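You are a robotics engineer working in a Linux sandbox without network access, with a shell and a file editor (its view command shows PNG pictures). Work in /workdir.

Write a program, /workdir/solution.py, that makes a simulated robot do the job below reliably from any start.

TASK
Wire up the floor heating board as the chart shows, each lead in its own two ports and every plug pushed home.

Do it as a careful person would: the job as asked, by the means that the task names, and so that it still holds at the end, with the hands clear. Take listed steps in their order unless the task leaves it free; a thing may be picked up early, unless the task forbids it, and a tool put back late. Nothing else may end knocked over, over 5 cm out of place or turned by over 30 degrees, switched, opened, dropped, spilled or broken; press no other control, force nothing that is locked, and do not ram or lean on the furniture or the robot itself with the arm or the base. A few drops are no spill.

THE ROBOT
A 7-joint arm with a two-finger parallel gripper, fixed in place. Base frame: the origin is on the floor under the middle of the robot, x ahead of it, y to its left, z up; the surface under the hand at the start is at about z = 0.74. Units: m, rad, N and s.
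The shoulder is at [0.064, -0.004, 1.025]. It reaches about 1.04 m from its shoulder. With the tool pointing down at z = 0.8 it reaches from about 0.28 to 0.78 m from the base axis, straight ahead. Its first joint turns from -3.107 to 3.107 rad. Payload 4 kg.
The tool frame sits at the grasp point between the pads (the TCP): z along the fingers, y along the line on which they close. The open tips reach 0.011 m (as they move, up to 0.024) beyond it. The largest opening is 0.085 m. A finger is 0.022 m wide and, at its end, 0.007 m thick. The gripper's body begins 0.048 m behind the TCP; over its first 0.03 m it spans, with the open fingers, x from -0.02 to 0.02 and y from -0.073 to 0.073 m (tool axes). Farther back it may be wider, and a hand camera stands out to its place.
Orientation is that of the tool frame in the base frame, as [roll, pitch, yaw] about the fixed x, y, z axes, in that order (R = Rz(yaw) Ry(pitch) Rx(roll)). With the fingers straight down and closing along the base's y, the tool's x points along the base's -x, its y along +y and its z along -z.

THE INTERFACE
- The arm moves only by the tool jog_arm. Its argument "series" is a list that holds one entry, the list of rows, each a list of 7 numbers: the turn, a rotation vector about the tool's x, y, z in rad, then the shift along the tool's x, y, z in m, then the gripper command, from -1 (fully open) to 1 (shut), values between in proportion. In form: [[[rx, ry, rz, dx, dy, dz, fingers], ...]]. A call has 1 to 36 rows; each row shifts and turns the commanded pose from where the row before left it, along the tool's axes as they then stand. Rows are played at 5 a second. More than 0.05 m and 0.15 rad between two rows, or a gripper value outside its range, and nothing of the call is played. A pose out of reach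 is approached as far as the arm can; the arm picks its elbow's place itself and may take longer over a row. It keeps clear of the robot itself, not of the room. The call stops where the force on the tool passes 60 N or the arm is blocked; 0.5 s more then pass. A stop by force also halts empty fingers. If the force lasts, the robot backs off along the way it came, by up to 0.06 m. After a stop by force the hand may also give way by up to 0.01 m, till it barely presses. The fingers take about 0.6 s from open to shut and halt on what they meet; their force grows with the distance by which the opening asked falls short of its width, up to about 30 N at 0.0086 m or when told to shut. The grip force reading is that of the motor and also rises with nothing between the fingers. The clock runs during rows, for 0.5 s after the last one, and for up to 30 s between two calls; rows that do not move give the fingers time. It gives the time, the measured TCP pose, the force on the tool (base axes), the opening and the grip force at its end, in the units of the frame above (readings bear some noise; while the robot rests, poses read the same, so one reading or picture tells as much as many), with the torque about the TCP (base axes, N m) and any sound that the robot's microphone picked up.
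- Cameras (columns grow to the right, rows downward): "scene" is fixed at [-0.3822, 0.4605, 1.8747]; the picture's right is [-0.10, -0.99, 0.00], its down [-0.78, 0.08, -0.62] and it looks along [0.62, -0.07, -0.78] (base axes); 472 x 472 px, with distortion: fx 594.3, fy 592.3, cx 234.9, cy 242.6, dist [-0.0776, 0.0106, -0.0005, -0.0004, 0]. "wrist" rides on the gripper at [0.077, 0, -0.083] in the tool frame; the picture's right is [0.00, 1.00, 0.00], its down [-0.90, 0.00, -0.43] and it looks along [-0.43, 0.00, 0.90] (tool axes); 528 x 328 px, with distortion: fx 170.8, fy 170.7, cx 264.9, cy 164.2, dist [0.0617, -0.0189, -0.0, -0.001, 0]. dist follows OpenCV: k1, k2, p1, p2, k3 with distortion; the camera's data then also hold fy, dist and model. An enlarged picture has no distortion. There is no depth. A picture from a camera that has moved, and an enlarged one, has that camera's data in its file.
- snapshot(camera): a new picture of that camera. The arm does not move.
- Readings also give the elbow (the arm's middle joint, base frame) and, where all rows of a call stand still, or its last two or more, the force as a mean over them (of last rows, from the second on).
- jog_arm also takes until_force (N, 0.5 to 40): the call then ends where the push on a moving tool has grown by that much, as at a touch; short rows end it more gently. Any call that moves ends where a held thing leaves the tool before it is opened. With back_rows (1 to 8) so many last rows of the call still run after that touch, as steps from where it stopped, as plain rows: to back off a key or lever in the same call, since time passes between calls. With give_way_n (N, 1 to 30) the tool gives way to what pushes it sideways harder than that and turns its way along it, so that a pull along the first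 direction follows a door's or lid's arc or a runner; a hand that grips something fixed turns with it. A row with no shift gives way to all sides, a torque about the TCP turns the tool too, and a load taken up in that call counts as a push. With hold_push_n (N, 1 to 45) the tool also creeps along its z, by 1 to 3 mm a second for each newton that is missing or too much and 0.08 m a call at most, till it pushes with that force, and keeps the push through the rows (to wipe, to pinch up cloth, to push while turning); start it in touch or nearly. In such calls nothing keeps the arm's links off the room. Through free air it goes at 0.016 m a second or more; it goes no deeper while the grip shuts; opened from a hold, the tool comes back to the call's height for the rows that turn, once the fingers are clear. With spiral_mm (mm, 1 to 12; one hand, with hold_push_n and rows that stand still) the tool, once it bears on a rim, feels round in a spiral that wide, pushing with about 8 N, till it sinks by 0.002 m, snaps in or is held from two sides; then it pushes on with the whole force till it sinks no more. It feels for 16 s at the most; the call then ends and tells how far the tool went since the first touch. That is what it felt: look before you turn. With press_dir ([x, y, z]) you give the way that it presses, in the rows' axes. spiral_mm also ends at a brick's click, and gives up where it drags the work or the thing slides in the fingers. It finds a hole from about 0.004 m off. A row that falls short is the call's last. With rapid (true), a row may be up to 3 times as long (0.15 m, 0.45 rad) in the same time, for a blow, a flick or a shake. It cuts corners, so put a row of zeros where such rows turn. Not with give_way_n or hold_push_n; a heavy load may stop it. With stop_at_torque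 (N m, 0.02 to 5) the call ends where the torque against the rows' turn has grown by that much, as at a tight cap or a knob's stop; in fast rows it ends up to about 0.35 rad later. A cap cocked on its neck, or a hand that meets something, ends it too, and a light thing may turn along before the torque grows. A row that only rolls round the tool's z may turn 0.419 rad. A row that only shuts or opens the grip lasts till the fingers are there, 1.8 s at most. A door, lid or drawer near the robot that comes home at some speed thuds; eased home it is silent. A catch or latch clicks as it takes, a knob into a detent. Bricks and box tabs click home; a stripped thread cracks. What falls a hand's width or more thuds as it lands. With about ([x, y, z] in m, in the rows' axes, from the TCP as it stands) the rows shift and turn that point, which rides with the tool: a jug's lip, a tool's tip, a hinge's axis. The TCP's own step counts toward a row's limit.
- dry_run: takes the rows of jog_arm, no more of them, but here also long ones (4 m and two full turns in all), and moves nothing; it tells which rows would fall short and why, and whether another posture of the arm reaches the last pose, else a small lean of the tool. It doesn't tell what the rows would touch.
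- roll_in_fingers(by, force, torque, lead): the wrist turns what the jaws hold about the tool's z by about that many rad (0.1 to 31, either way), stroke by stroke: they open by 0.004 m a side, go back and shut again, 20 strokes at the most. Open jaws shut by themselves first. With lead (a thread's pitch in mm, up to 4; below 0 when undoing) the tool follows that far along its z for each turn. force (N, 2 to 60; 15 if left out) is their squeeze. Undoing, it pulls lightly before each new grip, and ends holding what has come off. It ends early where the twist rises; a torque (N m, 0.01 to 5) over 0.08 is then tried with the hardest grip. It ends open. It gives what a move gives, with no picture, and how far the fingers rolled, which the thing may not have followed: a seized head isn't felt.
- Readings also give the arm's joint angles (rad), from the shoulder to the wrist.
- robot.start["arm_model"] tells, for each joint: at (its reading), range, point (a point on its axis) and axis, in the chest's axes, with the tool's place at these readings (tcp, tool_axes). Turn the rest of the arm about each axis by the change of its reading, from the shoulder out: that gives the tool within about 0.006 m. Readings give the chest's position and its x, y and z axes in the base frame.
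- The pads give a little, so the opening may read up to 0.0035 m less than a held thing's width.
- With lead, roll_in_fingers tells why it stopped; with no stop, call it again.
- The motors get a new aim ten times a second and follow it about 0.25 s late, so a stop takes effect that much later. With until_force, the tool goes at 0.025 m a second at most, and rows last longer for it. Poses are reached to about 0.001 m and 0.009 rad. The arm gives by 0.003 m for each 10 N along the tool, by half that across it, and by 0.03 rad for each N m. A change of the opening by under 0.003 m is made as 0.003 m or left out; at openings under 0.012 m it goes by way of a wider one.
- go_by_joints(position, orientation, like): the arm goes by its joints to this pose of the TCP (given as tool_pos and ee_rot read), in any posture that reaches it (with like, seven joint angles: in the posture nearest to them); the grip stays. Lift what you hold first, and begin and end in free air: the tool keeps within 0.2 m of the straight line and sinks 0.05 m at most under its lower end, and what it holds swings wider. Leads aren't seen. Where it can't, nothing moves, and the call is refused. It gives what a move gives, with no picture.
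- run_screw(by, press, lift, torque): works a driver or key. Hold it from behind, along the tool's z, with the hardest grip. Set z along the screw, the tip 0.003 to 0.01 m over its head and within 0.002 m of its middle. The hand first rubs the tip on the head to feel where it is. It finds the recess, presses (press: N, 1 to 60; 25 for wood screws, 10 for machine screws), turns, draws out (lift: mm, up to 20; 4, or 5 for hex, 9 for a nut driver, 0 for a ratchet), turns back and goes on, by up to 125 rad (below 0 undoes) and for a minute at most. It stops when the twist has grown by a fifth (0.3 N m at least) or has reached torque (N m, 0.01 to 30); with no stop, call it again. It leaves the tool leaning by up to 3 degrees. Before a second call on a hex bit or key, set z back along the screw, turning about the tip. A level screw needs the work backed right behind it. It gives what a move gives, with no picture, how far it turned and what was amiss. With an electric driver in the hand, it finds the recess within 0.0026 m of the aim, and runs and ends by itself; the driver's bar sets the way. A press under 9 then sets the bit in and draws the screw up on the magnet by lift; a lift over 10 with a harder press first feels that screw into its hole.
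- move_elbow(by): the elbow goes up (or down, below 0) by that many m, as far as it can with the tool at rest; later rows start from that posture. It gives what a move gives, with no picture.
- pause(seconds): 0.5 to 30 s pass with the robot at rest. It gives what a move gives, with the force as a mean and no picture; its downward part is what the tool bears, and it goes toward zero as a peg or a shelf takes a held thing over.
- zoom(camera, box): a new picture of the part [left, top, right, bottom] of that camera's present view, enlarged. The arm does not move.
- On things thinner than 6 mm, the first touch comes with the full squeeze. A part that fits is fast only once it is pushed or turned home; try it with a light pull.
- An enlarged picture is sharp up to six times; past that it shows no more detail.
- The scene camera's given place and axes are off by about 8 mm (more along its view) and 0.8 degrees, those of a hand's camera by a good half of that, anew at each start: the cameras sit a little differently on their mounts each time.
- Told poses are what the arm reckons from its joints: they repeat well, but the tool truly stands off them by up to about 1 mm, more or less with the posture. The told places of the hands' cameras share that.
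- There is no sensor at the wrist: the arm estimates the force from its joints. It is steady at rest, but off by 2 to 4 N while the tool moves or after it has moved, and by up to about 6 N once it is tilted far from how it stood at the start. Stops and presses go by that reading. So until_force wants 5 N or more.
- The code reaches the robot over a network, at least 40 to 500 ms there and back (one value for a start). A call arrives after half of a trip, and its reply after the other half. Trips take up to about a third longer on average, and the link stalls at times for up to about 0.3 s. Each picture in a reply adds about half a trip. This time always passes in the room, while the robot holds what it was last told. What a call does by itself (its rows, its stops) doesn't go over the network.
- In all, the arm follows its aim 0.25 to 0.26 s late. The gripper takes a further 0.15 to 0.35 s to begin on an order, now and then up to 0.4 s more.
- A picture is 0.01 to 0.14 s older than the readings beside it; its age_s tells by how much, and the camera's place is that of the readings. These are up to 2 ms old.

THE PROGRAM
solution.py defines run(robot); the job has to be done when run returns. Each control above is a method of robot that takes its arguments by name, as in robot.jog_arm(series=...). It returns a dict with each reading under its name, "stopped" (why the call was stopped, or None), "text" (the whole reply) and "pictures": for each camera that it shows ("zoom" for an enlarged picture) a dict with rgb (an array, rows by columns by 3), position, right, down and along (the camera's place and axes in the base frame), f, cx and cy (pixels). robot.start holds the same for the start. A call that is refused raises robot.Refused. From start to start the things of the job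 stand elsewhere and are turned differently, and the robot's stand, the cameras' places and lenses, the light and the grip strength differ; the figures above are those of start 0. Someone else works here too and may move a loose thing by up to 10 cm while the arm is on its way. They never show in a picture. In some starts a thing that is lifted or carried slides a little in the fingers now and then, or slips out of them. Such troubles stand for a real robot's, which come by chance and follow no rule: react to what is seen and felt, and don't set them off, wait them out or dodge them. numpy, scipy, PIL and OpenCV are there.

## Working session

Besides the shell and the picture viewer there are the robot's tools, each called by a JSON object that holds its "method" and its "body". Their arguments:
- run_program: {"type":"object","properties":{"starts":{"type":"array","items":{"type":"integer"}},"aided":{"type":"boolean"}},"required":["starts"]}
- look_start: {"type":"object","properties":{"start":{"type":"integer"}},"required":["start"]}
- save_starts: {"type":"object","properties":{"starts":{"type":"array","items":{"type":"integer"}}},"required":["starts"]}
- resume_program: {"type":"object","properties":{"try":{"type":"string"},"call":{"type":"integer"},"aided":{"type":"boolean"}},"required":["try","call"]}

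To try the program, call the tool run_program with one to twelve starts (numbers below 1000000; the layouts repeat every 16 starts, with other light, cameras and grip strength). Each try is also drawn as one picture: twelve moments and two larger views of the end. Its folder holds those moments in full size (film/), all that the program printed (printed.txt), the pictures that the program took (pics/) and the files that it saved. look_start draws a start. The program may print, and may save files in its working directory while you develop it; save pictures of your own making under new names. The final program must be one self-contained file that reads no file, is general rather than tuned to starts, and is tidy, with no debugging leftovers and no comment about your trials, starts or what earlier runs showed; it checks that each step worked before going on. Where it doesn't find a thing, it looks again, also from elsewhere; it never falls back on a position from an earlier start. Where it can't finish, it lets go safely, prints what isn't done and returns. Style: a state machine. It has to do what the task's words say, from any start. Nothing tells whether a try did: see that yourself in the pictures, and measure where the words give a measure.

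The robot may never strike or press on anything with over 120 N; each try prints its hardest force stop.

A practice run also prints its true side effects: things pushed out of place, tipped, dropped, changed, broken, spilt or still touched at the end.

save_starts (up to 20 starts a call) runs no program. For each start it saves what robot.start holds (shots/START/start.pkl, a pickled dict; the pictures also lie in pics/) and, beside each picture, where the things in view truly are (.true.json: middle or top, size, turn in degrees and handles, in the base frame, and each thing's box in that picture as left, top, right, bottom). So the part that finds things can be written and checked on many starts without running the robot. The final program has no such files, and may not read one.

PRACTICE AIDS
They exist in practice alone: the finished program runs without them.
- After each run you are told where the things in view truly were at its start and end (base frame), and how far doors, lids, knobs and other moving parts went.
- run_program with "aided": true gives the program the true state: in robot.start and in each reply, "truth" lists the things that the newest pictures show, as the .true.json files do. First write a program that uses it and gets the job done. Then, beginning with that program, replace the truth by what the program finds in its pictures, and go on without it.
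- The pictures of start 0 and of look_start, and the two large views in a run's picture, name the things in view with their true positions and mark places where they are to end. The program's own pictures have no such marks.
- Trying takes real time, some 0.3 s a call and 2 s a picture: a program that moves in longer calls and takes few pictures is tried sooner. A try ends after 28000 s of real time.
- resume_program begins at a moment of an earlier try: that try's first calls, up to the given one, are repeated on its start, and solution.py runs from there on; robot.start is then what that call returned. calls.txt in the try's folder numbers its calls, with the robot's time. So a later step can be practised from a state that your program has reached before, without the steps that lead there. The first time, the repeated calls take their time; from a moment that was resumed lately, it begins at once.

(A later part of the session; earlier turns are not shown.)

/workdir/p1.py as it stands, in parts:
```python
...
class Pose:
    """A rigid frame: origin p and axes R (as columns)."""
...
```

```bash
cd /workdir; cat p1.py p2.py
```

```text
"""Wires the floor heating board as its chart shows.

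The program is a state machine (class Job).  It finds the board, measures its ports (which also
calibrates the hand camera), reads the chart and the port labels, and then takes one plug after
another to its port, checking every step by sight and by touch.
"""
import itertools
from dataclasses import dataclass

import cv2
import numpy as np
from scipy.optimize import least_squares, linear_sum_assignment
from scipy.spatial.transform import Rotation

UP = np.array([0.0, 0.0, 1.0])

# The board.  Its frame has the origin in the middle port, x into the board, y to the left, z up.
PORT_Y = np.array([0.300, 0.235, 0.170, 0.092, 0.046, 0.0, -0.046, -0.092, -0.187, -0.297])
BOX_PORTS = (3, 4, 5, 6, 7)
DEVICE_PORTS = (0, 1, 2, 8, 9)
PORT_HEIGHT = 0.046
PORT_RADIUS = 0.0034
LABEL_HEIGHT = 0.0225
CAP_X, CAP_Z = 0.047, 0.050
BOARD_FRONT, BOARD_HALF_LENGTH, BOARD_TOP = -0.012, 0.37, 0.060
TABLE_Z = 0.74

# A plug.  Its frame has the origin in the middle of the body and x along the pin.
BODY_LENGTH, BODY_WIDTH, BODY_ROUNDING = 0.028, 0.016, 0.003
BOOT_LENGTH, BOOT_RADII = 0.010, (0.0048, 0.0031)
PIN_LENGTH = 0.010
CORD_RADIUS = 0.002
COLOURS = ("red", "blue", "yellow", "green", "black")

# The hand and the arm.
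MAX_GAP = 0.085
FINGER_REACH = 0.024
FINGER_WIDTH, FINGER_THICKNESS = 0.022, 0.007
CAMERA_IN_TOOL = np.array([0.077, 0.0, -0.083])


# ---------------------------------------------------------------- geometry

@dataclass
class Pose:
    """A rigid frame: origin p and axes R (as columns)."""
    p: np.ndarray
    R: np.ndarray

    def __call__(self, points):
        return np.asarray(points, float) @ self.R.T + self.p

    def __matmul__(self, other):
        return Pose(self(other.p), self.R @ other.R)

    def local(self, points):
        return (np.asarray(points, float) - self.p) @ self.R

    def inverse(self):
        return Pose(-self.p @ self.R, self.R.T)

    def shifted(self, by):
        return Pose(self.p + by, self.R)

    @property
    def heading(self):
        return np.arctan2(self.R[1, 0], self.R[0, 0])


def rotation(yaw=0.0, pitch=0.0, roll=0.0):
    return Rotation.from_euler("xyz", [roll, pitch, yaw]).as_matrix()


def hand_axes(heading, lean=0.0, roll=0.0):
    """Fingers down and the camera looking along heading; lean points the fingers ahead."""
    return rotation(heading, 0.0, roll) @ rotation(0.0, np.pi - lean)


def wrap(angle):
    return (angle + np.pi) % (2 * np.pi) - np.pi


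def angle_between(A, B):
    return Rotation.from_matrix(A.T @ B).magnitude()


def disc(diameter):
    size = int(diameter) // 2 * 2 + 1
    return cv2.getStructuringElement(cv2.MORPH_ELLIPSE, (size, size))


def blobs(mask, least=1):
    """The connected parts of a mask, each as an array of (column, row)."""
    count, labels, stats, _ = cv2.connectedComponentsWithStats(mask.astype(np.uint8))
    found = []
    for i in range(1, count):
        x, y, w, h, area = stats[i]
        if area >= least:
            rows, columns = np.nonzero(labels[y:y + h, x:x + w] == i)
            found.append(np.column_stack([columns + x, rows + y]).astype(np.float32))
    return found


class Grid:
    """A raster on a plane: columns run along across, rows along down."""

    def __init__(self, centre, across, down, size, cell):
        self.across, self.down, self.cell = across, down, cell
        self.columns, self.rows = (int(round(s / cell)) + 1 for s in size)
        self.corner = centre - cell * (across * (self.columns - 1) + down * (self.rows - 1)) / 2

    def point(self, cells):
        cells = np.asarray(cells, float)
        return self.corner + self.cell * (cells[..., :1] * self.across + cells[..., 1:] * self.down)

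    def cells(self, points):
        offset = (np.asarray(points) - self.corner) / self.cell
        return np.stack([offset @ self.across, offset @ self.down], -1)

    def points(self):
        return self.point(np.stack(np.meshgrid(np.arange(self.columns), np.arange(self.rows)), -1))


# ---------------------------------------------------------------- cameras

class View:
    """An undistorted picture with its camera; mount is the camera's offset from its told pose."""

    def __init__(self, picture, mount=None, tool=None):
        self.f, self.centre = picture["f"], np.array([picture["cx"], picture["cy"]])
        self.rgb = np.asarray(picture["rgb"], np.float32)
        if "dist" in picture:
            told = np.array([[self.f, 0, self.centre[0]], [0, picture["fy"], self.centre[1]], [0, 0, 1]])
            ideal = told.copy()
            ideal[1, 1] = self.f
            self.rgb = cv2.undistort(self.rgb, told, np.asarray(picture["dist"], float), None, ideal)
        axes = np.column_stack([picture["right"], picture["down"], picture["along"]])
        self.told = Pose(np.asarray(picture["position"], float), Rotation.from_matrix(axes).as_matrix())
        self.tool = tool
        self.set_mount(mount)

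    def set_mount(self, mount):
        self.camera = self.told if mount is None else self.told @ mount

    def project(self, points):
        local = self.camera.local(points)
        return local[..., :2] / np.maximum(local[..., 2:], 1e-3) * self.f + self.centre

    def hit(self, pixels, origin, normal):
        """Where the rays of these pixels meet a plane."""
        flat = (np.asarray(pixels, float) - self.centre) / self.f
        rays = np.concatenate([flat, np.ones_like(flat[..., :1])], -1) @ self.camera.R.T
        return self.camera.p + rays * ((origin - self.camera.p) @ normal / (rays @ normal))[..., None]

    def scale(self, points):
        """Pixels per metre at these points."""
        return self.f / self.camera.local(points)[..., 2]

    def holds(self, pixels, margin=0):
        rows, columns = self.rgb.shape[:2]
        u, v = pixels[..., 0], pixels[..., 1]
        return (u >= margin) & (v >= margin) & (u <= columns - 1 - margin) & (v <= rows - 1 - margin)

    def rectify(self, grid):
        return sample(self.rgb, self.project(grid.points()))

    def table_colour(self):
        """The prevailing colour among the light pixels of a pale, warm hue."""
        pixels = self.rgb[::3, ::3].reshape(-1, 3)
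        r, g, b = np.log(pixels + 6.0).T
        pale = (np.abs(r - g - 0.06) < 0.14) & (np.abs(g - b - 0.2) < 0.25) & (g > np.log(60))
        return bright_colour(pixels[pale] if pale.sum() > 200 else pixels)


def sample(image, pixels):
    pixels = np.clip(pixels, -1e4, 1e4).astype(np.float32)
    return cv2.remap(image, pixels[..., 0], pixels[..., 1], cv2.INTER_LINEAR)


def colour_masks(rgb, reference):
    """A mask for each lead colour; reference is the colour of the table or of white paper."""
    r, g, b = np.moveaxis(np.log((rgb + 6.0) / (reference + 6.0)), -1, 0)
    brightest = np.maximum(np.maximum(r, g), b)
    masks = {
        "red": (r - g > 0.6) & (r - b > 0.45) & (b - g > -0.3),
        "blue": (b - r > 0.85) & (b - g > 0.3),
        "yellow": (g - b > 0.6) & (r - g < 0.55) & (r - g > -0.1),
        "green": (g - r > 0.45) & (g - b > 0.1),
    }
    masks = {name: mask & (brightest > -1.7) for name, mask in masks.items()}
    masks["black"] = (brightest < -0.75) & ~np.any(list(masks.values()), axis=0)
    return masks


def bright_colour(rgb):
    """The prevailing colour of the lighter part of a picture."""
    pixels = rgb.reshape(-1, 3)
    light = pixels.sum(1)
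    return np.median(pixels[light >= np.percentile(light, 55)], axis=0)


# ---------------------------------------------------------------- the board

def find_board(view):
    """A rough pose of the board, from the row of three round blue actuator caps, or None."""
    level = UP * (TABLE_Z + PORT_HEIGHT + CAP_Z)
    r, g, b = np.moveaxis(np.log((view.rgb + 6.0) / (bright_colour(view.rgb) + 6.0)), -1, 0)
    caps = []
    for pixels in blobs((b - r > 0.58) & (b - g > 0.15) & (b > -1.2), least=8):
        points = view.hit(pixels, level, UP)
        spread = 4 * np.sqrt(np.linalg.eigvalsh(np.cov(points[:, :2].T)).clip(0))
        if spread[0] > 0.011 and spread[1] < 0.036 and view.scale(points[0]) > 0:
            caps.append(points.mean(0))
    pitch = PORT_Y[0] - PORT_Y[1]
    best, least = None, 0.014
    for first, middle, last in itertools.permutations(caps, 3):
        span = np.linalg.norm(first - last)
        left = (first - last) / span
        ahead = np.cross(left, UP)
        misfit = abs(span - 2 * pitch) + np.linalg.norm(first + last - 2 * middle)
        if misfit < least and ahead @ middle > 0:
            origin = (first + middle + last) / 3 - CAP_X * ahead - PORT_Y[1] * left - CAP_Z * UP
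            best, least = Pose(origin, np.column_stack([ahead, left, UP])), misfit
    return best


def face_grid(board, y, z, size, cell):
    """A raster on the plane of the ports, upright as seen from the front."""
    return Grid(board([0.0, y, z]), -board.R[:, 1], -UP, size, cell)


def port_likeness(view, grid, ring):
    """How much each cell looks like a port: a dark dot or, on a dark face, a light ring."""
    half = int(0.0065 / grid.cell)
    radius = np.hypot(*np.mgrid[-half:half + 1, -half:half + 1]) * grid.cell
    if ring:
        template = np.exp(-0.5 * ((radius - 0.0037) / 0.0004) ** 2)
    else:
        template = np.clip((radius - PORT_RADIUS) / grid.cell + 0.5, 0, 1)
    blur = 0.7 / (view.scale(grid.point([grid.columns / 2, grid.rows / 2])) * grid.cell)
    template = cv2.GaussianBlur(template.astype(np.float32), (0, 0), max(blur, 0.5))
    likeness = cv2.matchTemplate(view.rectify(grid).mean(2), template, cv2.TM_CCOEFF_NORMED)
    return np.pad(likeness, half, constant_values=-1)


def spot_port(view, board, index, within):
    """The point on the plane of the ports at which this picture shows a port, or None."""
    grid = face_grid(board, PORT_Y[index], 0.0, (2 * within + 0.014,) * 2, 0.00025)
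    if view.scale(board([0, PORT_Y[index], 0])) <= 0:
        return None
    for ring, needed in ((False, 0.85), (True, 0.7)):
        likeness = port_likeness(view, grid, ring)
        _, best, _, (column, row) = cv2.minMaxLoc(likeness)
        near = likeness[row - 1:row + 2, column - 1:column + 2]
        if best > needed and near.min() > 0:
            bend = [2 * best - near[1, 0] - near[1, 2], 2 * best - near[0, 1] - near[2, 1]]
            slope = [near[1, 2] - near[1, 0], near[2, 1] - near[0, 1]]
            point = grid.point([column, row] + np.divide(slope, 2 * np.maximum(bend, 1e-6)))
            if view.holds(view.project(point), 0.006 * view.scale(point)):
                return point
    return None


def match_port_row(view, rough):
    """Finds the row of ports near a rough board pose; gives the board's pose, or None."""
    grid = face_grid(rough, 0.0, 0.0, (0.84, 0.16), 0.0006)
    likeness = port_likeness(view, grid, ring=False)
    rows, columns = np.nonzero((likeness > 0.72) & (likeness == cv2.dilate(likeness, disc(15))))
    pixels = view.project(grid.point(np.column_stack([columns, rows])))
    dots = rough.local(view.hit(pixels[view.holds(pixels, 4)], rough.p, UP))[:, :2] @ [1, 1j]
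    best, most = None, 6
    for a, b in itertools.permutations(dots, 2):
        for i, j in itertools.combinations(range(len(PORT_Y)), 2):
            turn = (a - b) / (1j * (PORT_Y[i] - PORT_Y[j]))
            if j - i < 4 or abs(abs(turn) - 1) > 0.07 or abs(np.angle(turn)) > 0.3:
                continue
            expected = a + 1j * turn * (PORT_Y - PORT_Y[i])
            votes = np.clip(1 - (np.abs(expected[:, None] - dots).min(1) / 0.005) ** 2, 0, 1).sum()
            if votes > most:
                origin = a - 1j * turn * PORT_Y[i]
                best, most = Pose(np.array([origin.real, origin.imag, 0]), rotation(np.angle(turn))), votes
    return None if best is None else rough @ best


def adjust(board, sightings):
    """Fits the board's pose and the hand camera's mount to sightings (view, port index, pixel).

    Gives the board, the mount and the typical misfit in metres."""
    def unpack(x):
        return (Pose(board.p + x[:3], rotation(board.heading + x[3])),
                Pose(x[4:7], Rotation.from_rotvec(x[7:10]).as_matrix()))

    def misfits(x):
        fitted, mount = unpack(x)
        errors = []
        for view, index, pixel in sightings:
            view.set_mount(mount)
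            port = fitted([0, PORT_Y[index], 0])
            errors.append((view.project(port) - pixel) / view.scale(port) / 0.0003)
        height = (fitted.p[2] - TABLE_Z - PORT_HEIGHT) / 0.0004
        return np.concatenate(errors + [x[4:7] / 0.01, x[7:10] / 0.02, [height]])

    fit = least_squares(misfits, np.zeros(10), loss="soft_l1", f_scale=2.0, x_scale=0.001)
    return *unpack(fit.x), 0.0003 * np.median(np.abs(misfits(fit.x)[:-7]))


# ---------------------------------------------------------------- the robot

class Hand:
    """Moves the tool by poses in the base frame and takes pictures with its camera."""

    def __init__(self, robot):
        self.robot, self.reply, self.gap = robot, robot.start, MAX_GAP
        self.aim = self.pose
        self.lens = robot.start["pictures"]["wrist"]
        self.mount = None
        self.camera_in_tool = self.pose.inverse() @ View(self.lens).told
        model = robot.start["arm_model"]
        shoulder, elbow, wrist = (np.array(model["point"][i]) for i in (1, 3, 5))
        self.shoulder = np.array(robot.start["chest position"]) + shoulder
        self.arm_length = np.linalg.norm(elbow - shoulder) + np.linalg.norm(wrist - elbow)
        self.hand_length = np.linalg.norm(np.array(model["tcp"]) - wrist)

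    @property
    def pose(self):
        axes = Rotation.from_euler("xyz", self.reply["ee_rot"]).as_matrix()
        return Pose(np.array(self.reply["tool_pos"], float), axes)

    @property
    def force(self):
        return np.array(self.reply.get("mean force", self.reply["force"]), float)

    def reaches(self, pose):
        wrist = pose([0, 0, -self.hand_length])
        return np.linalg.norm(wrist - self.shoulder) < 0.955 * self.arm_length

    def stand(self, tool_point, target, heading, lean=0.0, more_lean=0.5):
        """The least tilted pose within reach that brings a point of the tool to a target."""
        tilts = itertools.product(np.arange(0, more_lean + 0.01, 0.04), np.arange(-0.36, 0.37, 0.04))
        for extra, roll in sorted(tilts, key=lambda tilt: tilt[0] ** 2 + 4 * tilt[1] ** 2):
            axes = hand_axes(heading, lean + extra, roll)
            pose = Pose(target - axes @ tool_point, axes)
            if self.reaches(pose):
                return pose
        return None

    def move(self, *poses, gap=None, step=0.04, rest=1, **options):
        """Goes through the poses in straight lines; tells whether it got to the end."""
        self.gap = self.gap if gap is None else gap
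        grip = 1 - 2 * self.gap / MAX_GAP
        rows = []
        for goal in poses:
            shift = goal.p - self.aim.p
            turn = Rotation.from_matrix(self.aim.R.T @ goal.R).as_rotvec()
            count = int(max(np.linalg.norm(shift) / step, np.linalg.norm(turn) / 0.13)) + 1
            for i in range(count):
                axes = self.aim.R @ Rotation.from_rotvec(turn * i / count).as_matrix()
                rows.append([*turn / count, *shift @ axes / count, grip])
            self.aim = goal
        rows = np.array(rows + [[0, 0, 0, 0, 0, 0, grip]] * rest, float).tolist()
        for first in range(0, len(rows), 36):
            self.reply = self.robot.jog_arm(series=[rows[first:first + 36]], **options)
            if self.reply["stopped"]:
                self.aim = self.pose
                return False
        return True

    def settle(self, goal, within=0.0008):
        """In free air: takes out what is left between the measured pose and the goal."""
        for _ in range(3):
            if np.linalg.norm(self.pose.p - goal.p) < within and angle_between(self.pose.R, goal.R) < 0.015:
                return True
            self.aim = self.pose
            if not self.move(goal):
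                return False
        return np.linalg.norm(self.pose.p - goal.p) < within + 0.001

    def free_the_wrist(self, goal):
        """Takes the posture in which the last joint is mid-range while the camera looks outward."""
        joints = list(self.reply["joint angles"])
        like = joints[:4] + [-2.8, -abs(joints[5]), 0.0]
        orientation = Rotation.from_matrix(goal.R).as_euler("xyz")
        self.reply = self.robot.go_by_joints(position=goal.p.tolist(), orientation=orientation.tolist(), like=like)
        self.aim = self.pose

    def look(self, target, zoom):
        """An enlarged picture around a point of the base frame."""
        camera = self.pose @ self.camera_in_tool
        local = (camera if self.mount is None else camera @ self.mount).local(target)
        size = np.array(self.lens["rgb"].shape[1::-1], float)
        centre = local[:2] / local[2] * self.lens["f"] + [self.lens["cx"], self.lens["cy"]]
        corner = np.clip(centre - size / zoom / 2, 0, size - size / zoom)
        box = [int(round(v)) for v in (*corner, *(corner + size / zoom))]
        reply = self.robot.zoom(camera="wrist", box=box)
        return View(reply["pictures"]["zoom"], self.mount, self.pose)


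def sight(distance, angle):
    """The point of the tool frame at this distance from the camera and this angle ahead of z."""
    return CAMERA_IN_TOOL + distance * np.array([-np.sin(angle), 0.0, np.cos(angle)])
```

```bash
cd /workdir; cat p3.py p4.py c1.py dev.py t3.py t5.py mont.py
```

```text
# ---------------------------------------------------------------- reading

def lettering(grey, widest_gap):
    """The writing in the middle of a patch, cut to its outline, light on dark; or None."""
    ink = np.abs(grey - np.median(grey))
    rows, columns = ink.shape
    middle = ink[:, columns * 3 // 8:columns * 5 // 8]
    ink = np.clip(ink / max(np.percentile(middle, 98), 1.0), 0, 1)
    mask = np.zeros(ink.shape, np.uint8)
    for part in blobs(ink > 0.5, least=6):
        x, _, width, height = cv2.boundingRect(part)
        if x > 0 and x + width < columns and rows / 4 < height < rows:
            mask[tuple(part.astype(int).T[::-1])] = 1
    words = blobs(cv2.dilate(mask, np.ones((3, widest_gap), np.uint8)))
    if not words:
        return None
    left, top, width, height = cv2.boundingRect(max(words, key=len))
    x, y, width, height = cv2.boundingRect(mask[top:top + height, left:left + width])
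    return ink[top + y:top + y + height, left + x:left + x + width]


def read_label(view, board, index):
    """The writing above a port."""
    width = 0.024 if index in BOX_PORTS else 0.064
    grid = face_grid(board, PORT_Y[index], LABEL_HEIGHT, (width, 0.014), 0.00025)
    return lettering(view.rectify(grid).mean(2), 13)


def writing_likeness(a, b):
    """Near 1 where two cut-out writings say the same, whatever their size and weight."""
    aspects = [w.shape[1] / w.shape[0] for w in (a, b)]
    size = (int(24 * np.mean(aspects)), 24)
    a, b = (cv2.GaussianBlur(np.pad(cv2.resize(w, size, interpolation=cv2.INTER_AREA), 2), (0, 0), 1.2)
            for w in (a, b))
    return np.corrcoef(a.ravel(), b.ravel())[0, 1] - 0.3 * abs(np.log(aspects[0] / aspects[1]))


def pair_writings(these, those):
    """For each of these, the index of the same writing among those; None if in doubt."""
    if any(w is None for w in these + those):
        return None
    likeness = np.array([[writing_likeness(a, b) for b in those] for a in these])
    rows, columns = linear_sum_assignment(likeness, maximize=True)
    totals = sorted(likeness[rows, order].sum() for order in itertools.permutations(columns))
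    sure = likeness[rows, columns].min() > 0.55 and totals[-1] - totals[-2] > 0.2
    return columns if sure else None


def chart_bars(view, board):
    """The two ends (device side first) of each coloured bar of the chart, in pixels."""
    masks = colour_masks(view.rgb, bright_colour(view.rgb))
    bars = {}
    for colour in COLOURS[:4]:
        for pixels in sorted(blobs(masks[colour], least=60), key=len, reverse=True):
            centre = pixels.mean(0)
            axis = np.linalg.svd(pixels - centre, full_matrices=False)[2]
            along, across = ((pixels - centre) @ axis.T).T
            ends = np.array([pixels[along < along.min() + 0.11 * np.ptp(along)].mean(0),
                             pixels[along > along.max() - 0.11 * np.ptp(along)].mean(0)])
            places = board.local(view.hit(ends, board.p + 0.08 * UP, UP))
            if 5 < np.ptp(along) / (np.ptp(across) + 1) < 14 and places[:, 0].min() > 0.1:
                bars[colour] = ends[np.argsort(-places[:, 1])]
                break
    return bars


def read_chart(view, board):
    """The rows of the chart as {colour: (device name, socket letter)}, or None."""
    bars = chart_bars(view, board)
    if len(bars) < 4:
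        return None
    across = sum(right - left for left, right in bars.values())
    order = sorted(bars, key=lambda colour: bars[colour].mean(0) @ [-across[1], across[0]])
    length, pitch = 200, 50
    sheet = np.stack(np.meshgrid(np.arange(-190.0, 270), np.arange(5.0 * pitch) - 25), -1)
    for black_row in range(5):
        colours = order[:black_row] + ["black"] + order[black_row:]
        drawn = np.array([[x, pitch * colours.index(c)] for c in order for x in (0, length)], float)
        seen = np.concatenate([bars[c] for c in order]).astype(float)
        to_picture, _ = cv2.findHomography(drawn, seen)
        if to_picture is None or np.abs(cv2.perspectiveTransform(drawn[None], to_picture)[0] - seen).max() > 3:
            continue
        pixels = cv2.perspectiveTransform(sheet, to_picture)
        lines = sample(view.rgb, pixels).mean(2).reshape(5, pitch, -1)
        black_bar = lines[black_row, 24:27, 190:190 + length]
        if view.holds(pixels).all() and np.percentile(black_bar, 90) < 0.55 * np.median(lines):
            return {colour: (lettering(line[2:37, :175], 17), lettering(line[:39, 410:], 3))
                    for colour, line in zip(colours, lines)}
    return None


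def wiring_plan(chart, labels):
    """The two ports of each colour, or None if the chart's words can't be told apart."""
    devices, sockets = (pair_writings([chart[colour][side] for colour in COLOURS], [labels[i] for i in ports])
                        for side, ports in enumerate((DEVICE_PORTS, BOX_PORTS)))
    if devices is None or sockets is None:
        return None
    return {colour: sorted((DEVICE_PORTS[d], BOX_PORTS[s])) for colour, d, s in zip(COLOURS, devices, sockets)}


# ---------------------------------------------------------------- plugs

def plug_solids():
    """Points whose hulls are the body, the boot and the first stretch of the cord."""
    quarter = np.linspace(0, np.pi / 2, 4)
    octant = np.array([[np.cos(a) * np.cos(b), np.sin(a) * np.cos(b), np.sin(b)] for a in quarter for b in quarter])
    corner = np.array([BODY_LENGTH, BODY_WIDTH, BODY_WIDTH]) / 2 - BODY_ROUNDING + BODY_ROUNDING * octant
    body = np.vstack([corner * signs for signs in itertools.product((1, -1), repeat=3)])
    angles = np.linspace(0, 2 * np.pi, 20, endpoint=False)

    def ring(behind, radius):
        return np.column_stack([np.full(20, -BODY_LENGTH / 2 - behind), radius * np.cos(angles), radius * np.sin(angles)])

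    return (body, np.vstack([ring(0, BOOT_RADII[0]), ring(BOOT_LENGTH, BOOT_RADII[1])]),
            np.vstack([ring(0, CORD_RADIUS), ring(BOOT_LENGTH + 0.008, CORD_RADIUS)]))


PLUG_SOLIDS = plug_solids()
COLOUR_CONTRAST = {"red": (1, -1, 0), "blue": (-1, 0, 1), "yellow": (0, 1, -1), "green": (-1, 1, 0),
                   "black": (-1 / 3, -1 / 3, -1 / 3)}


def paint_hulls(shape, outlines):
    """A mask of the convex hulls of several sets of (column, row)."""
    mask = np.zeros(shape, np.uint8)
    for points in outlines:
        hull = cv2.convexHull(np.round(np.clip(points, -1e4, 1e4) * 16).astype(np.int32))
        cv2.fillConvexPoly(mask, hull, 1, shift=4)
    return mask


def box_corners(low, high):
    return np.array(list(itertools.product(*zip(low, high))))


def plug_outline(view, plug, spacing):
    """Points of the plug (its own frame) on its outline in the picture, and the outward normals."""
    solids = [view.project(plug(solid)).astype(np.float32) for solid in PLUG_SOLIDS]
    orders = [cv2.convexHull(pixels, returnPoints=False)[:, 0] for pixels in solids]
    hulls = [pixels[order] for pixels, order in zip(solids, orders)]
    points, normals = [], []
    for k in (0, 1):
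        loop = np.append(orders[k], orders[k][0])
        sides = np.diff(solids[k][loop], axis=0)
        run = np.append(0, np.cumsum(np.linalg.norm(sides, axis=1)))
        for s in np.arange(0, run[-1], spacing):
            i = np.searchsorted(run, s, side="right") - 1
            share = (s - run[i]) / (run[i + 1] - run[i])
            pixel = tuple(float(v) for v in solids[k][loop[i]] + share * sides[i])
            if all(cv2.pointPolygonTest(hulls[j], pixel, True) < -2 for j in range(3) if j != k):
                points.append((1 - share) * PLUG_SOLIDS[k][loop[i]] + share * PLUG_SOLIDS[k][loop[i + 1]])
                normals.append(np.array([sides[i][1], -sides[i][0]]) / (run[i + 1] - run[i]))
    return np.array(points), np.array(normals)


def fit_plug(view, colour, guess, freedom, between_pads=False):
    """Fits a plug's outline to a picture.

    freedom gives how far it may shift along and turn about its own axes.  Gives the pose and the
    share of the outline that lies on an edge of that colour."""
    reference = view.table_colour()
    contrast = (view.rgb / reference) @ np.array(COLOUR_CONTRAST[colour], np.float32)
    own = colour_masks(view.rgb, reference)[colour].astype(np.float32)
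    scale = view.scale(guess.p)

    def posed(x):
        return guess @ Pose(x[:3], Rotation.from_rotvec(x[3:]).as_matrix())

    x, support = np.zeros(6), 0.0
    for span in (0.004, 0.003, 0.002, 0.001, 0.001):
        points, normals = plug_outline(view, posed(x), max(0.0006 * scale, 1.0))
        if between_pads:
            visible = np.abs(points[:, 1]) < 0.0063
            points, normals = points[visible], normals[visible]
        pixels = view.project(posed(x)(points))
        steps = np.arange(-np.ceil(span * scale) - 4, np.ceil(span * scale) + 4.1, 0.5)
        probes = pixels[:, None] + steps[:, None] * normals[:, None]
        values, inside = sample(contrast, probes), sample(own, probes)
        fall = (values[:, 6:-10] - values[:, 10:-6]) * (inside[:, :-16] > 0.5) * (inside[:, 16:] < 0.5)
        fall *= view.holds(probes[:, 8:-8], 3)
        found = fall.max(1) > 0.025
        if found.sum() < 12:
            return guess, 0.0
        peak = np.clip(fall - 0.75 * fall.max(1, keepdims=True), 0, None)[found]
        peak *= np.abs(np.arange(fall.shape[1]) - peak.argmax(1)[:, None]) <= 3
        edges = pixels[found] + normals[found] * (peak @ steps[8:-8] / peak.sum(1))[:, None]

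        def misfits(x):
            errors = ((view.project(posed(x)(points[found])) - edges) * normals[found]).sum(1) / scale
            errors /= span / 3
            return np.concatenate([errors / (1 + errors ** 2) ** 0.35, x / freedom])

        x = least_squares(misfits, x, x_scale=freedom, max_nfev=15).x
        errors = ((view.project(posed(x)(points[found])) - edges) * normals[found]).sum(1)
        support = np.sum(np.abs(errors) < max(0.0005 * scale, 1.0)) / len(points)
    return posed(x), support


class TableMap:
    """What one picture shows on the table, as seen from above, a cell to the millimetre."""

    def __init__(self, view, board, centre, size, seated):
        self.view, self.board = view, board
        level = centre * [1, 1, 0] + UP * (board.p[2] - PORT_HEIGHT + BODY_WIDTH / 2)
        self.grid = Grid(level, -board.R[:, 1], -board.R[:, 0], size, 0.001)
        points = self.grid.points()
        pixels = view.project(points)
        fingers = [view.project(view.tool(box_corners((-0.014, y0, z0), (0.014, y1, z1))))
                   for y0, y1, z0, z1 in ((-0.035, 0.035, -0.02, FINGER_REACH + 0.002), (-0.075, 0.075, -0.05, -0.012))]
        plugged = [view.project(seat(solid)) for seat in seated for solid in PLUG_SOLIDS[:2]]
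        covered = cv2.dilate(paint_hulls(view.rgb.shape[:2], fingers + plugged), disc(5))
        x, y, _ = np.moveaxis(board.local(points), -1, 0)
        self.on_board = (x > BOARD_FRONT) & (np.abs(y) < BOARD_HALF_LENGTH + 0.3 * np.maximum(x, 0))
        self.seen = view.holds(pixels) & ~self.on_board & (sample(covered, pixels) == 0)
        masks = colour_masks(view.rgb, view.table_colour())
        self.masks = {colour: (sample(mask.astype(np.float32), pixels) > 0.5) & self.seen
                      for colour, mask in masks.items()}
        self.things = np.any(list(self.masks.values()), axis=0)

    def shadow(self, plug, shape=None, shift=0):
        """The cells that a plug with this pose hides."""
        outlines = [self.grid.cells(self.view.hit(self.view.project(plug(solid)), self.grid.corner, UP)) + shift
                    for solid in PLUG_SOLIDS]
        return paint_hulls(shape or self.seen.shape, outlines)

    def plugs(self, colour):
        """The loose plugs of a colour as (score, pose), the clearest first."""
        half, slack = 42, 10
        own = self.masks[colour].astype(np.float32)
        evidence = own - (self.seen & ~self.things)
        thickness = cv2.GaussianBlur(own, (0, 0), 4.5)
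        peaks = (thickness > 0.5) & (thickness == cv2.dilate(thickness, disc(15))) & (cv2.blur(own, (61, 61)) < 0.45)
        own, evidence = (np.pad(image, half + slack) for image in (own, evidence))
        found = []
        for cell in (part.mean(0).round().astype(int) for part in blobs(peaks)):
            window = np.s_[cell[1]:cell[1] + 2 * (half + slack) + 1, cell[0]:cell[0] + 2 * (half + slack) + 1]
            tried = []
            for heading in np.arange(0, 2 * np.pi, np.pi / 18):
                plug = Pose(self.grid.point(cell), rotation(heading))
                inner = self.shadow(plug, (2 * half + 1,) * 2, half - cell)
                rim = (cv2.dilate(inner, disc(9)) - cv2.dilate(inner, disc(3))).astype(np.float32)
                scores = (cv2.matchTemplate(evidence[window], inner.astype(np.float32), cv2.TM_CCORR) / inner.sum()
                          - cv2.matchTemplate(own[window], rim, cv2.TM_CCORR) / rim.sum())
                _, score, _, at = cv2.minMaxLoc(scores)
                tried.append((score, Pose(self.grid.point(cell + at - slack), plug.R)))
            found.append(max(tried, key=lambda entry: entry[0]))
        return distinct([entry for entry in found if entry[0] > 0.45])


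def distinct(plugs):
    """Of several (score, pose) at one place, keeps the clearest."""
    kept = []
    for score, plug in sorted(plugs, key=lambda entry: -entry[0]):
        if all(np.linalg.norm(plug.p - other.p) > 0.016 for _, other in kept):
            kept.append((score, plug))
    return kept

def run(robot):
    np.set_printoptions(precision=4,suppress=True,linewidth=170)
    hand=Hand(robot)
    board=find_board(View(robot.start['pictures']['scene'])) or find_board(View(robot.start['pictures']['wrist']))
    print('rough',None if board is None else board.p)
    if board is None: return
    high=Pose(board([-0.2,0,0])*[1,1,0]+UP*1.12,hand_axes(board.heading))
    hand.move(Pose(hand.pose.p*[1,1,0]+UP*1.12,hand.pose.R))
    hand.free_the_wrist(high); print(hand.reply['joint angles'])
    hand.move(hand.stand(sight(0.33,0.38),board.p,board.heading,0.45))
    view=hand.look(board.p,1.15); print(hand.reply['joint angles'])
    board=match_port_row(view,board); print('row',None if board is None else (board.p,np.degrees(board.heading)))
    if board is None: return
    S=[]
    def add(view,within):
        nonlocal board
        n=[]
        for i in range(10):
            p=spot_port(view,board,i,within)
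            if p is not None: S.append((view,i,view.project(p))); n.append(i)
        board,hand.mount,mis=adjust(board,S)
        print(n,board.p,round(np.degrees(board.heading),2),hand.mount.p*1000,Rotation.from_matrix(hand.mount.R).as_rotvec(),round(mis*1000,2),hand.reply['joint angles'])
    add(view,0.012)
    for y,turn,lean,pt,z in ((0.235,0,0.5,sight(0.25,0.47),3.4),(0.15,0.6,0,sight(0.23,0.85),2.6),(0.05,-0.6,0,sight(0.23,0.85),2.6),(0,0,0.5,sight(0.25,0.47),3.4),(-0.05,0.6,0,sight(0.23,0.85),2.6),(-0.14,-0.6,0,sight(0.23,0.85),2.6),(-0.245,0,0.5,sight(0.25,0.47),3.4)):
        t=board([0,y,0])
        hand.move(hand.stand(pt,t,board.heading+turn,lean)); add(hand.look(t,z),0.010)
    for y in (-0.18,0.18):
        t=board([-0.17,y,-0.046]); hand.move(hand.stand(sight(0.33,0),t,board.heading),gap=0.028); hand.look(board([-0.13,y,-0.046]),1.6)
    t=board([0.27,0,0.09])
    hand.move(hand.stand(sight(0.40,0.15),t,board.heading,0.6)); hand.look(t,1.4); hand.look(t,2.4); print(hand.pose.p,hand.reply['joint angles'])
    t=board([-0.17,0,-0.046]); hand.move(hand.stand(sight(0.33,0),t,board.heading))


# ======== development recorder (not part of the final program)
import pickle as _pickle, time as _time
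class _Recorder:
    def __init__(s, robot):
        s._r = robot; s.start = robot.start; s.Refused = robot.Refused; s.log = [('start', {}, robot.start)]
    def __getattr__(s, name):
        fn = getattr(s._r, name)
        def call(**kw):
            r = fn(**kw); s.log.append((name, kw, r))
            extra = [x for x in r['text'].split('\n') if x.startswith('heard')]
            if r.get('stopped') or extra: print('      [call %d %s t=%s] %s %s' % (len(s.log) - 1, name, r.get('time'), r.get('stopped'), extra))
            return r
        return call
_run = run
def run(robot):
    rec = _Recorder(robot); globals()['REC'] = rec
    try: _run(rec)
    finally: _pickle.dump(rec.log, open('log.pkl', 'wb'))
import pickle,sys
import core
from core import *
from mont import mont
np.set_printoptions(precision=3,suppress=True,linewidth=170)
def setup(run):
    L=pickle.load(open(run+'/log.pkl','rb'))
    V=[View(r['pictures']['zoom']) for n,k,r in L if n=='zoom']
    board=find_board(View(L[0][2]['pictures']['scene'])) or find_board(View(L[0][2]['pictures']['wrist']))
    board=match_port_row(V[0],board); S=[]; mount=None
    for v in V[:8]:
        v.set_mount(mount)
        for i in range(10):
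            p=spot_port(v,board,i,0.011)
            if p is not None: S.append((v,i,v.project(p)))
        board,mount,mis=adjust(board,S)
    for v in V: v.set_mount(mount)
    return L,V,board,mount,mis
if __name__=='__main__':
  ims=[]
  for run in sys.argv[1:]:
    L,V,board,mount,mis=setup(run); print(run,board.p,np.degrees(board.heading),mount.p*1000,mis*1000)
    orig=core.lettering
    def spy(g,w):
        r=orig(g,w); ims.append(cv2.resize(g,None,fx=1,fy=1).astype(np.uint8)); ims.append(np.zeros((5,5),np.uint8) if r is None else (r*255).astype(np.uint8)); return r
    core.lettering=spy
    labels=[read_label(V[[1,1,1,4,4,4,4,4,7,7][i]],board,i) for i in range(10)]
    chart=read_chart(V[10],board); core.lettering=orig
    if chart:
        for side,ports in enumerate((DEVICE_PORTS,BOX_PORTS)):
            try: print(np.array([[writing_likeness(chart[c][side],labels[i]) for i in ports] for c in COLOURS]))
            except Exception as e: print(e)
        print(wiring_plan(chart,labels))
  mont(ims,'v/a.png',6,1)
from t3 import *
import json,time
ims=[]
for run in sys.argv[1:]:
    L,V,board,mount,mis=setup(run); s=int(run.split('start')[1])%16
    T=[t for t in json.load(open(f'shots/{s}/pics/000_scene.true.json'))['things'] if 'plug' in t['name']]
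    tools=[Pose(np.array(r['tool_pos']),Rotation.from_euler('xyz',r['ee_rot']).as_matrix()) for n,k,r in L if n=='zoom']
    for v,tool in zip(V[8:10],tools[8:10]):
        v.tool=tool; t0=time.time()
        m=TableMap(v,board,board([-0.15,0,0]),(1.1,0.5),[])
        im=v.rectify(m.grid)[...,::-1].astype(np.uint8).copy(); im[~m.seen]//=3
        im2=np.full_like(im,255); im2[~m.seen]=128
        for c,col in zip(COLOURS,((0,0,255),(255,0,0),(0,220,220),(0,180,0),(0,0,0))):
            im2[m.masks[c]]=col
            for sc,p in m.plugs(c):
                q,sup=fit_plug(v,c,p,np.array([.005,.005,.0002,.002,.002,.2]))
                t=min(T,key=lambda t:np.linalg.norm(np.array(t['centre'])-p.p))
                print(c,round(sc,2),(p.p-t['centre'])*1000,round(np.degrees(p.heading)-t['yaw']-90),'fit',(q.p-t['centre'])*1000,round(np.degrees(q.heading)-t['yaw']-90,1),round(sup,2))
                a,b=m.grid.cells(q([[0,0,0],[.03,0,0]])).astype(int); cv2.line(im,a,b,(255,0,255),1)
        print(time.time()-t0); ims+=[im,im2]
mont(ims,'v/a.png',2,0.7)
import sys,cv2,numpy as np
def mont(ims,out,cols=2,scale=1.0):
    ims=[cv2.resize(i,None,fx=scale,fy=scale,interpolation=cv2.INTER_CUBIC) for i in ims]
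    h=max(i.shape[0] for i in ims); w=max(i.shape[1] for i in ims)
    rows=(len(ims)+cols-1)//cols
    M=np.zeros((rows*h,cols*w,3),np.uint8)
    for k,i in enumerate(ims):
        if i.ndim==2: i=cv2.cvtColor(i,cv2.COLOR_GRAY2BGR)
        M[k//cols*h:k//cols*h+i.shape[0],k%cols*w:k%cols*w+i.shape[1]]=i
    cv2.imwrite(out,M)
if __name__=='__main__':
    out,cols,scale=sys.argv[1],int(sys.argv[2]),float(sys.argv[3])
    mont([cv2.imread(f) for f in sys.argv[4:]],out,cols,scale)
```

```bash
cd /workdir; python - <<'E'
s=open('t5.py').read()
s=s.replace("""    tools=[Pose(np.array(r['tool_pos']),Rotation.from_euler('xyz',r['ee_rot']).as_matrix()) for n,k,r in L if n=='zoom']
""","""    tools=[]
    for n,k,r in L:
        if 'tool_pos' in r: cur=Pose(np.array(r['tool_pos']),Rotation.from_euler('xyz',r['ee_rot']).as_matrix())
        if n=='zoom': tools.append(cur)
""")
open('t5.py','w').write(s)
E
cat p1.py p2.py p3.py p4.py > core.py; ls runs; python t5.py runs/007_start1 runs/007_start6
```

```text
002_start8
003_start8
004_start8
005_start8
006_start8
007_start1
007_start6
red 0.67 [-0.587  0.341 -0.905] 0 fit [ 0.177  1.293 -1.025] 1.1 1.0
yellow 0.61 [-0.15   0.634 -0.905] -4 fit [-0.189  1.197 -0.951] 1.7 1.0
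yellow 0.6 [-0.171 -0.411 -0.905] -4 fit [-0.547  1.188 -0.965] 0.3 1.0
green 0.62 [-1.321  2.079 -0.905] 4 fit [-0.624  1.316 -1.026] -1.2 1.0
green 0.52 [ 1.099  0.217 -0.905] -6 fit [-0.689  0.761 -0.972] -1.0 1.0
black 0.7 [ 0.12   0.574 -0.905] -4 fit [-0.172  0.812 -0.962] -0.8 0.97
black 0.68 [ 0.808  1.064 -0.905] -3 fit [ 0.541  1.332 -0.954] 0.1 1.0
0.9861648082733154
red 0.61 [ 0.826 -1.074 -0.905] 0 fit [ 0.139  0.178 -1.004] -0.3 1.0
red 0.58 [-0.214 -1.82  -0.905] 0 fit [ 0.183 -0.989 -0.978] 0.6 0.93
blue 0.45 [-1.565  0.76  -0.905] 7 fit [ 0.326  0.251 -0.968] 0.5 1.0
yellow 0.71 [-0.171 -0.411 -0.905] -4 fit [-0.241  0.057 -0.988] -1.6 1.0
black 0.73 [ 0.808  1.064 -0.905] -3 fit [ 0.529  0.413 -1.004] -1.5 0.96
0.9346621036529541
red 0.65 [-0.779  0.176 -0.786] 2 fit [-0.416  0.125 -0.874] 0.4 1.0
red 0.52 [-1.453 -1.207 -0.786] -8 fit [-0.979  0.006 -0.834] -2.0 0.68
yellow 0.68 [-0.871 -0.271 -0.786] 5 fit [-0.075 -0.51  -0.863] 0.9 1.0
yellow 0.66 [-0.155  1.404 -0.786] 5 fit [-0.021  0.082 -0.883] 1.3 1.0
green 0.65 [-0.125  0.106 -0.786] -1 fit [-0.309  0.031 -0.849] 1.6 1.0
green 0.59 [-0.198  0.044 -0.786] -1 fit [ 0.195 -0.614 -0.851] -3.0 1.0
black 0.63 [ 0.254 -0.805 -0.786] -5 fit [ 0.268  0.004 -0.818] -0.4 0.96
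black 0.58 [-0.596 -1.262 -0.786] -5 fit [-0.12   0.152 -0.784] -0.6 0.97
1.0839729309082031
red 0.68 [-0.072 -0.531 -0.786] 2 fit [ 0.401 -0.057 -0.848] 0.8 1.0
red 0.55 [ 1.376  0.206 -0.786] 2 fit [ 0.391 -0.656 -0.87 ] 0.5 1.0
blue 0.56 [ 0.023 -0.391 -0.786] 1 fit [ 0.058  0.045 -0.871] 0.8 1.0
yellow 0.68 [ 1.957 -1.687 -0.786] -5 fit [ 0.492 -1.106 -0.875] -0.4 1.0
yellow 0.67 [ 3.38  -0.72  -0.786] -5 fit [ 0.782 -0.61  -0.853] -0.5 1.0
black 0.73 [-0.595  0.152 -0.786] 5 fit [ 0.234 -0.079 -0.896] -0.3 0.97
0.993628978729248
```

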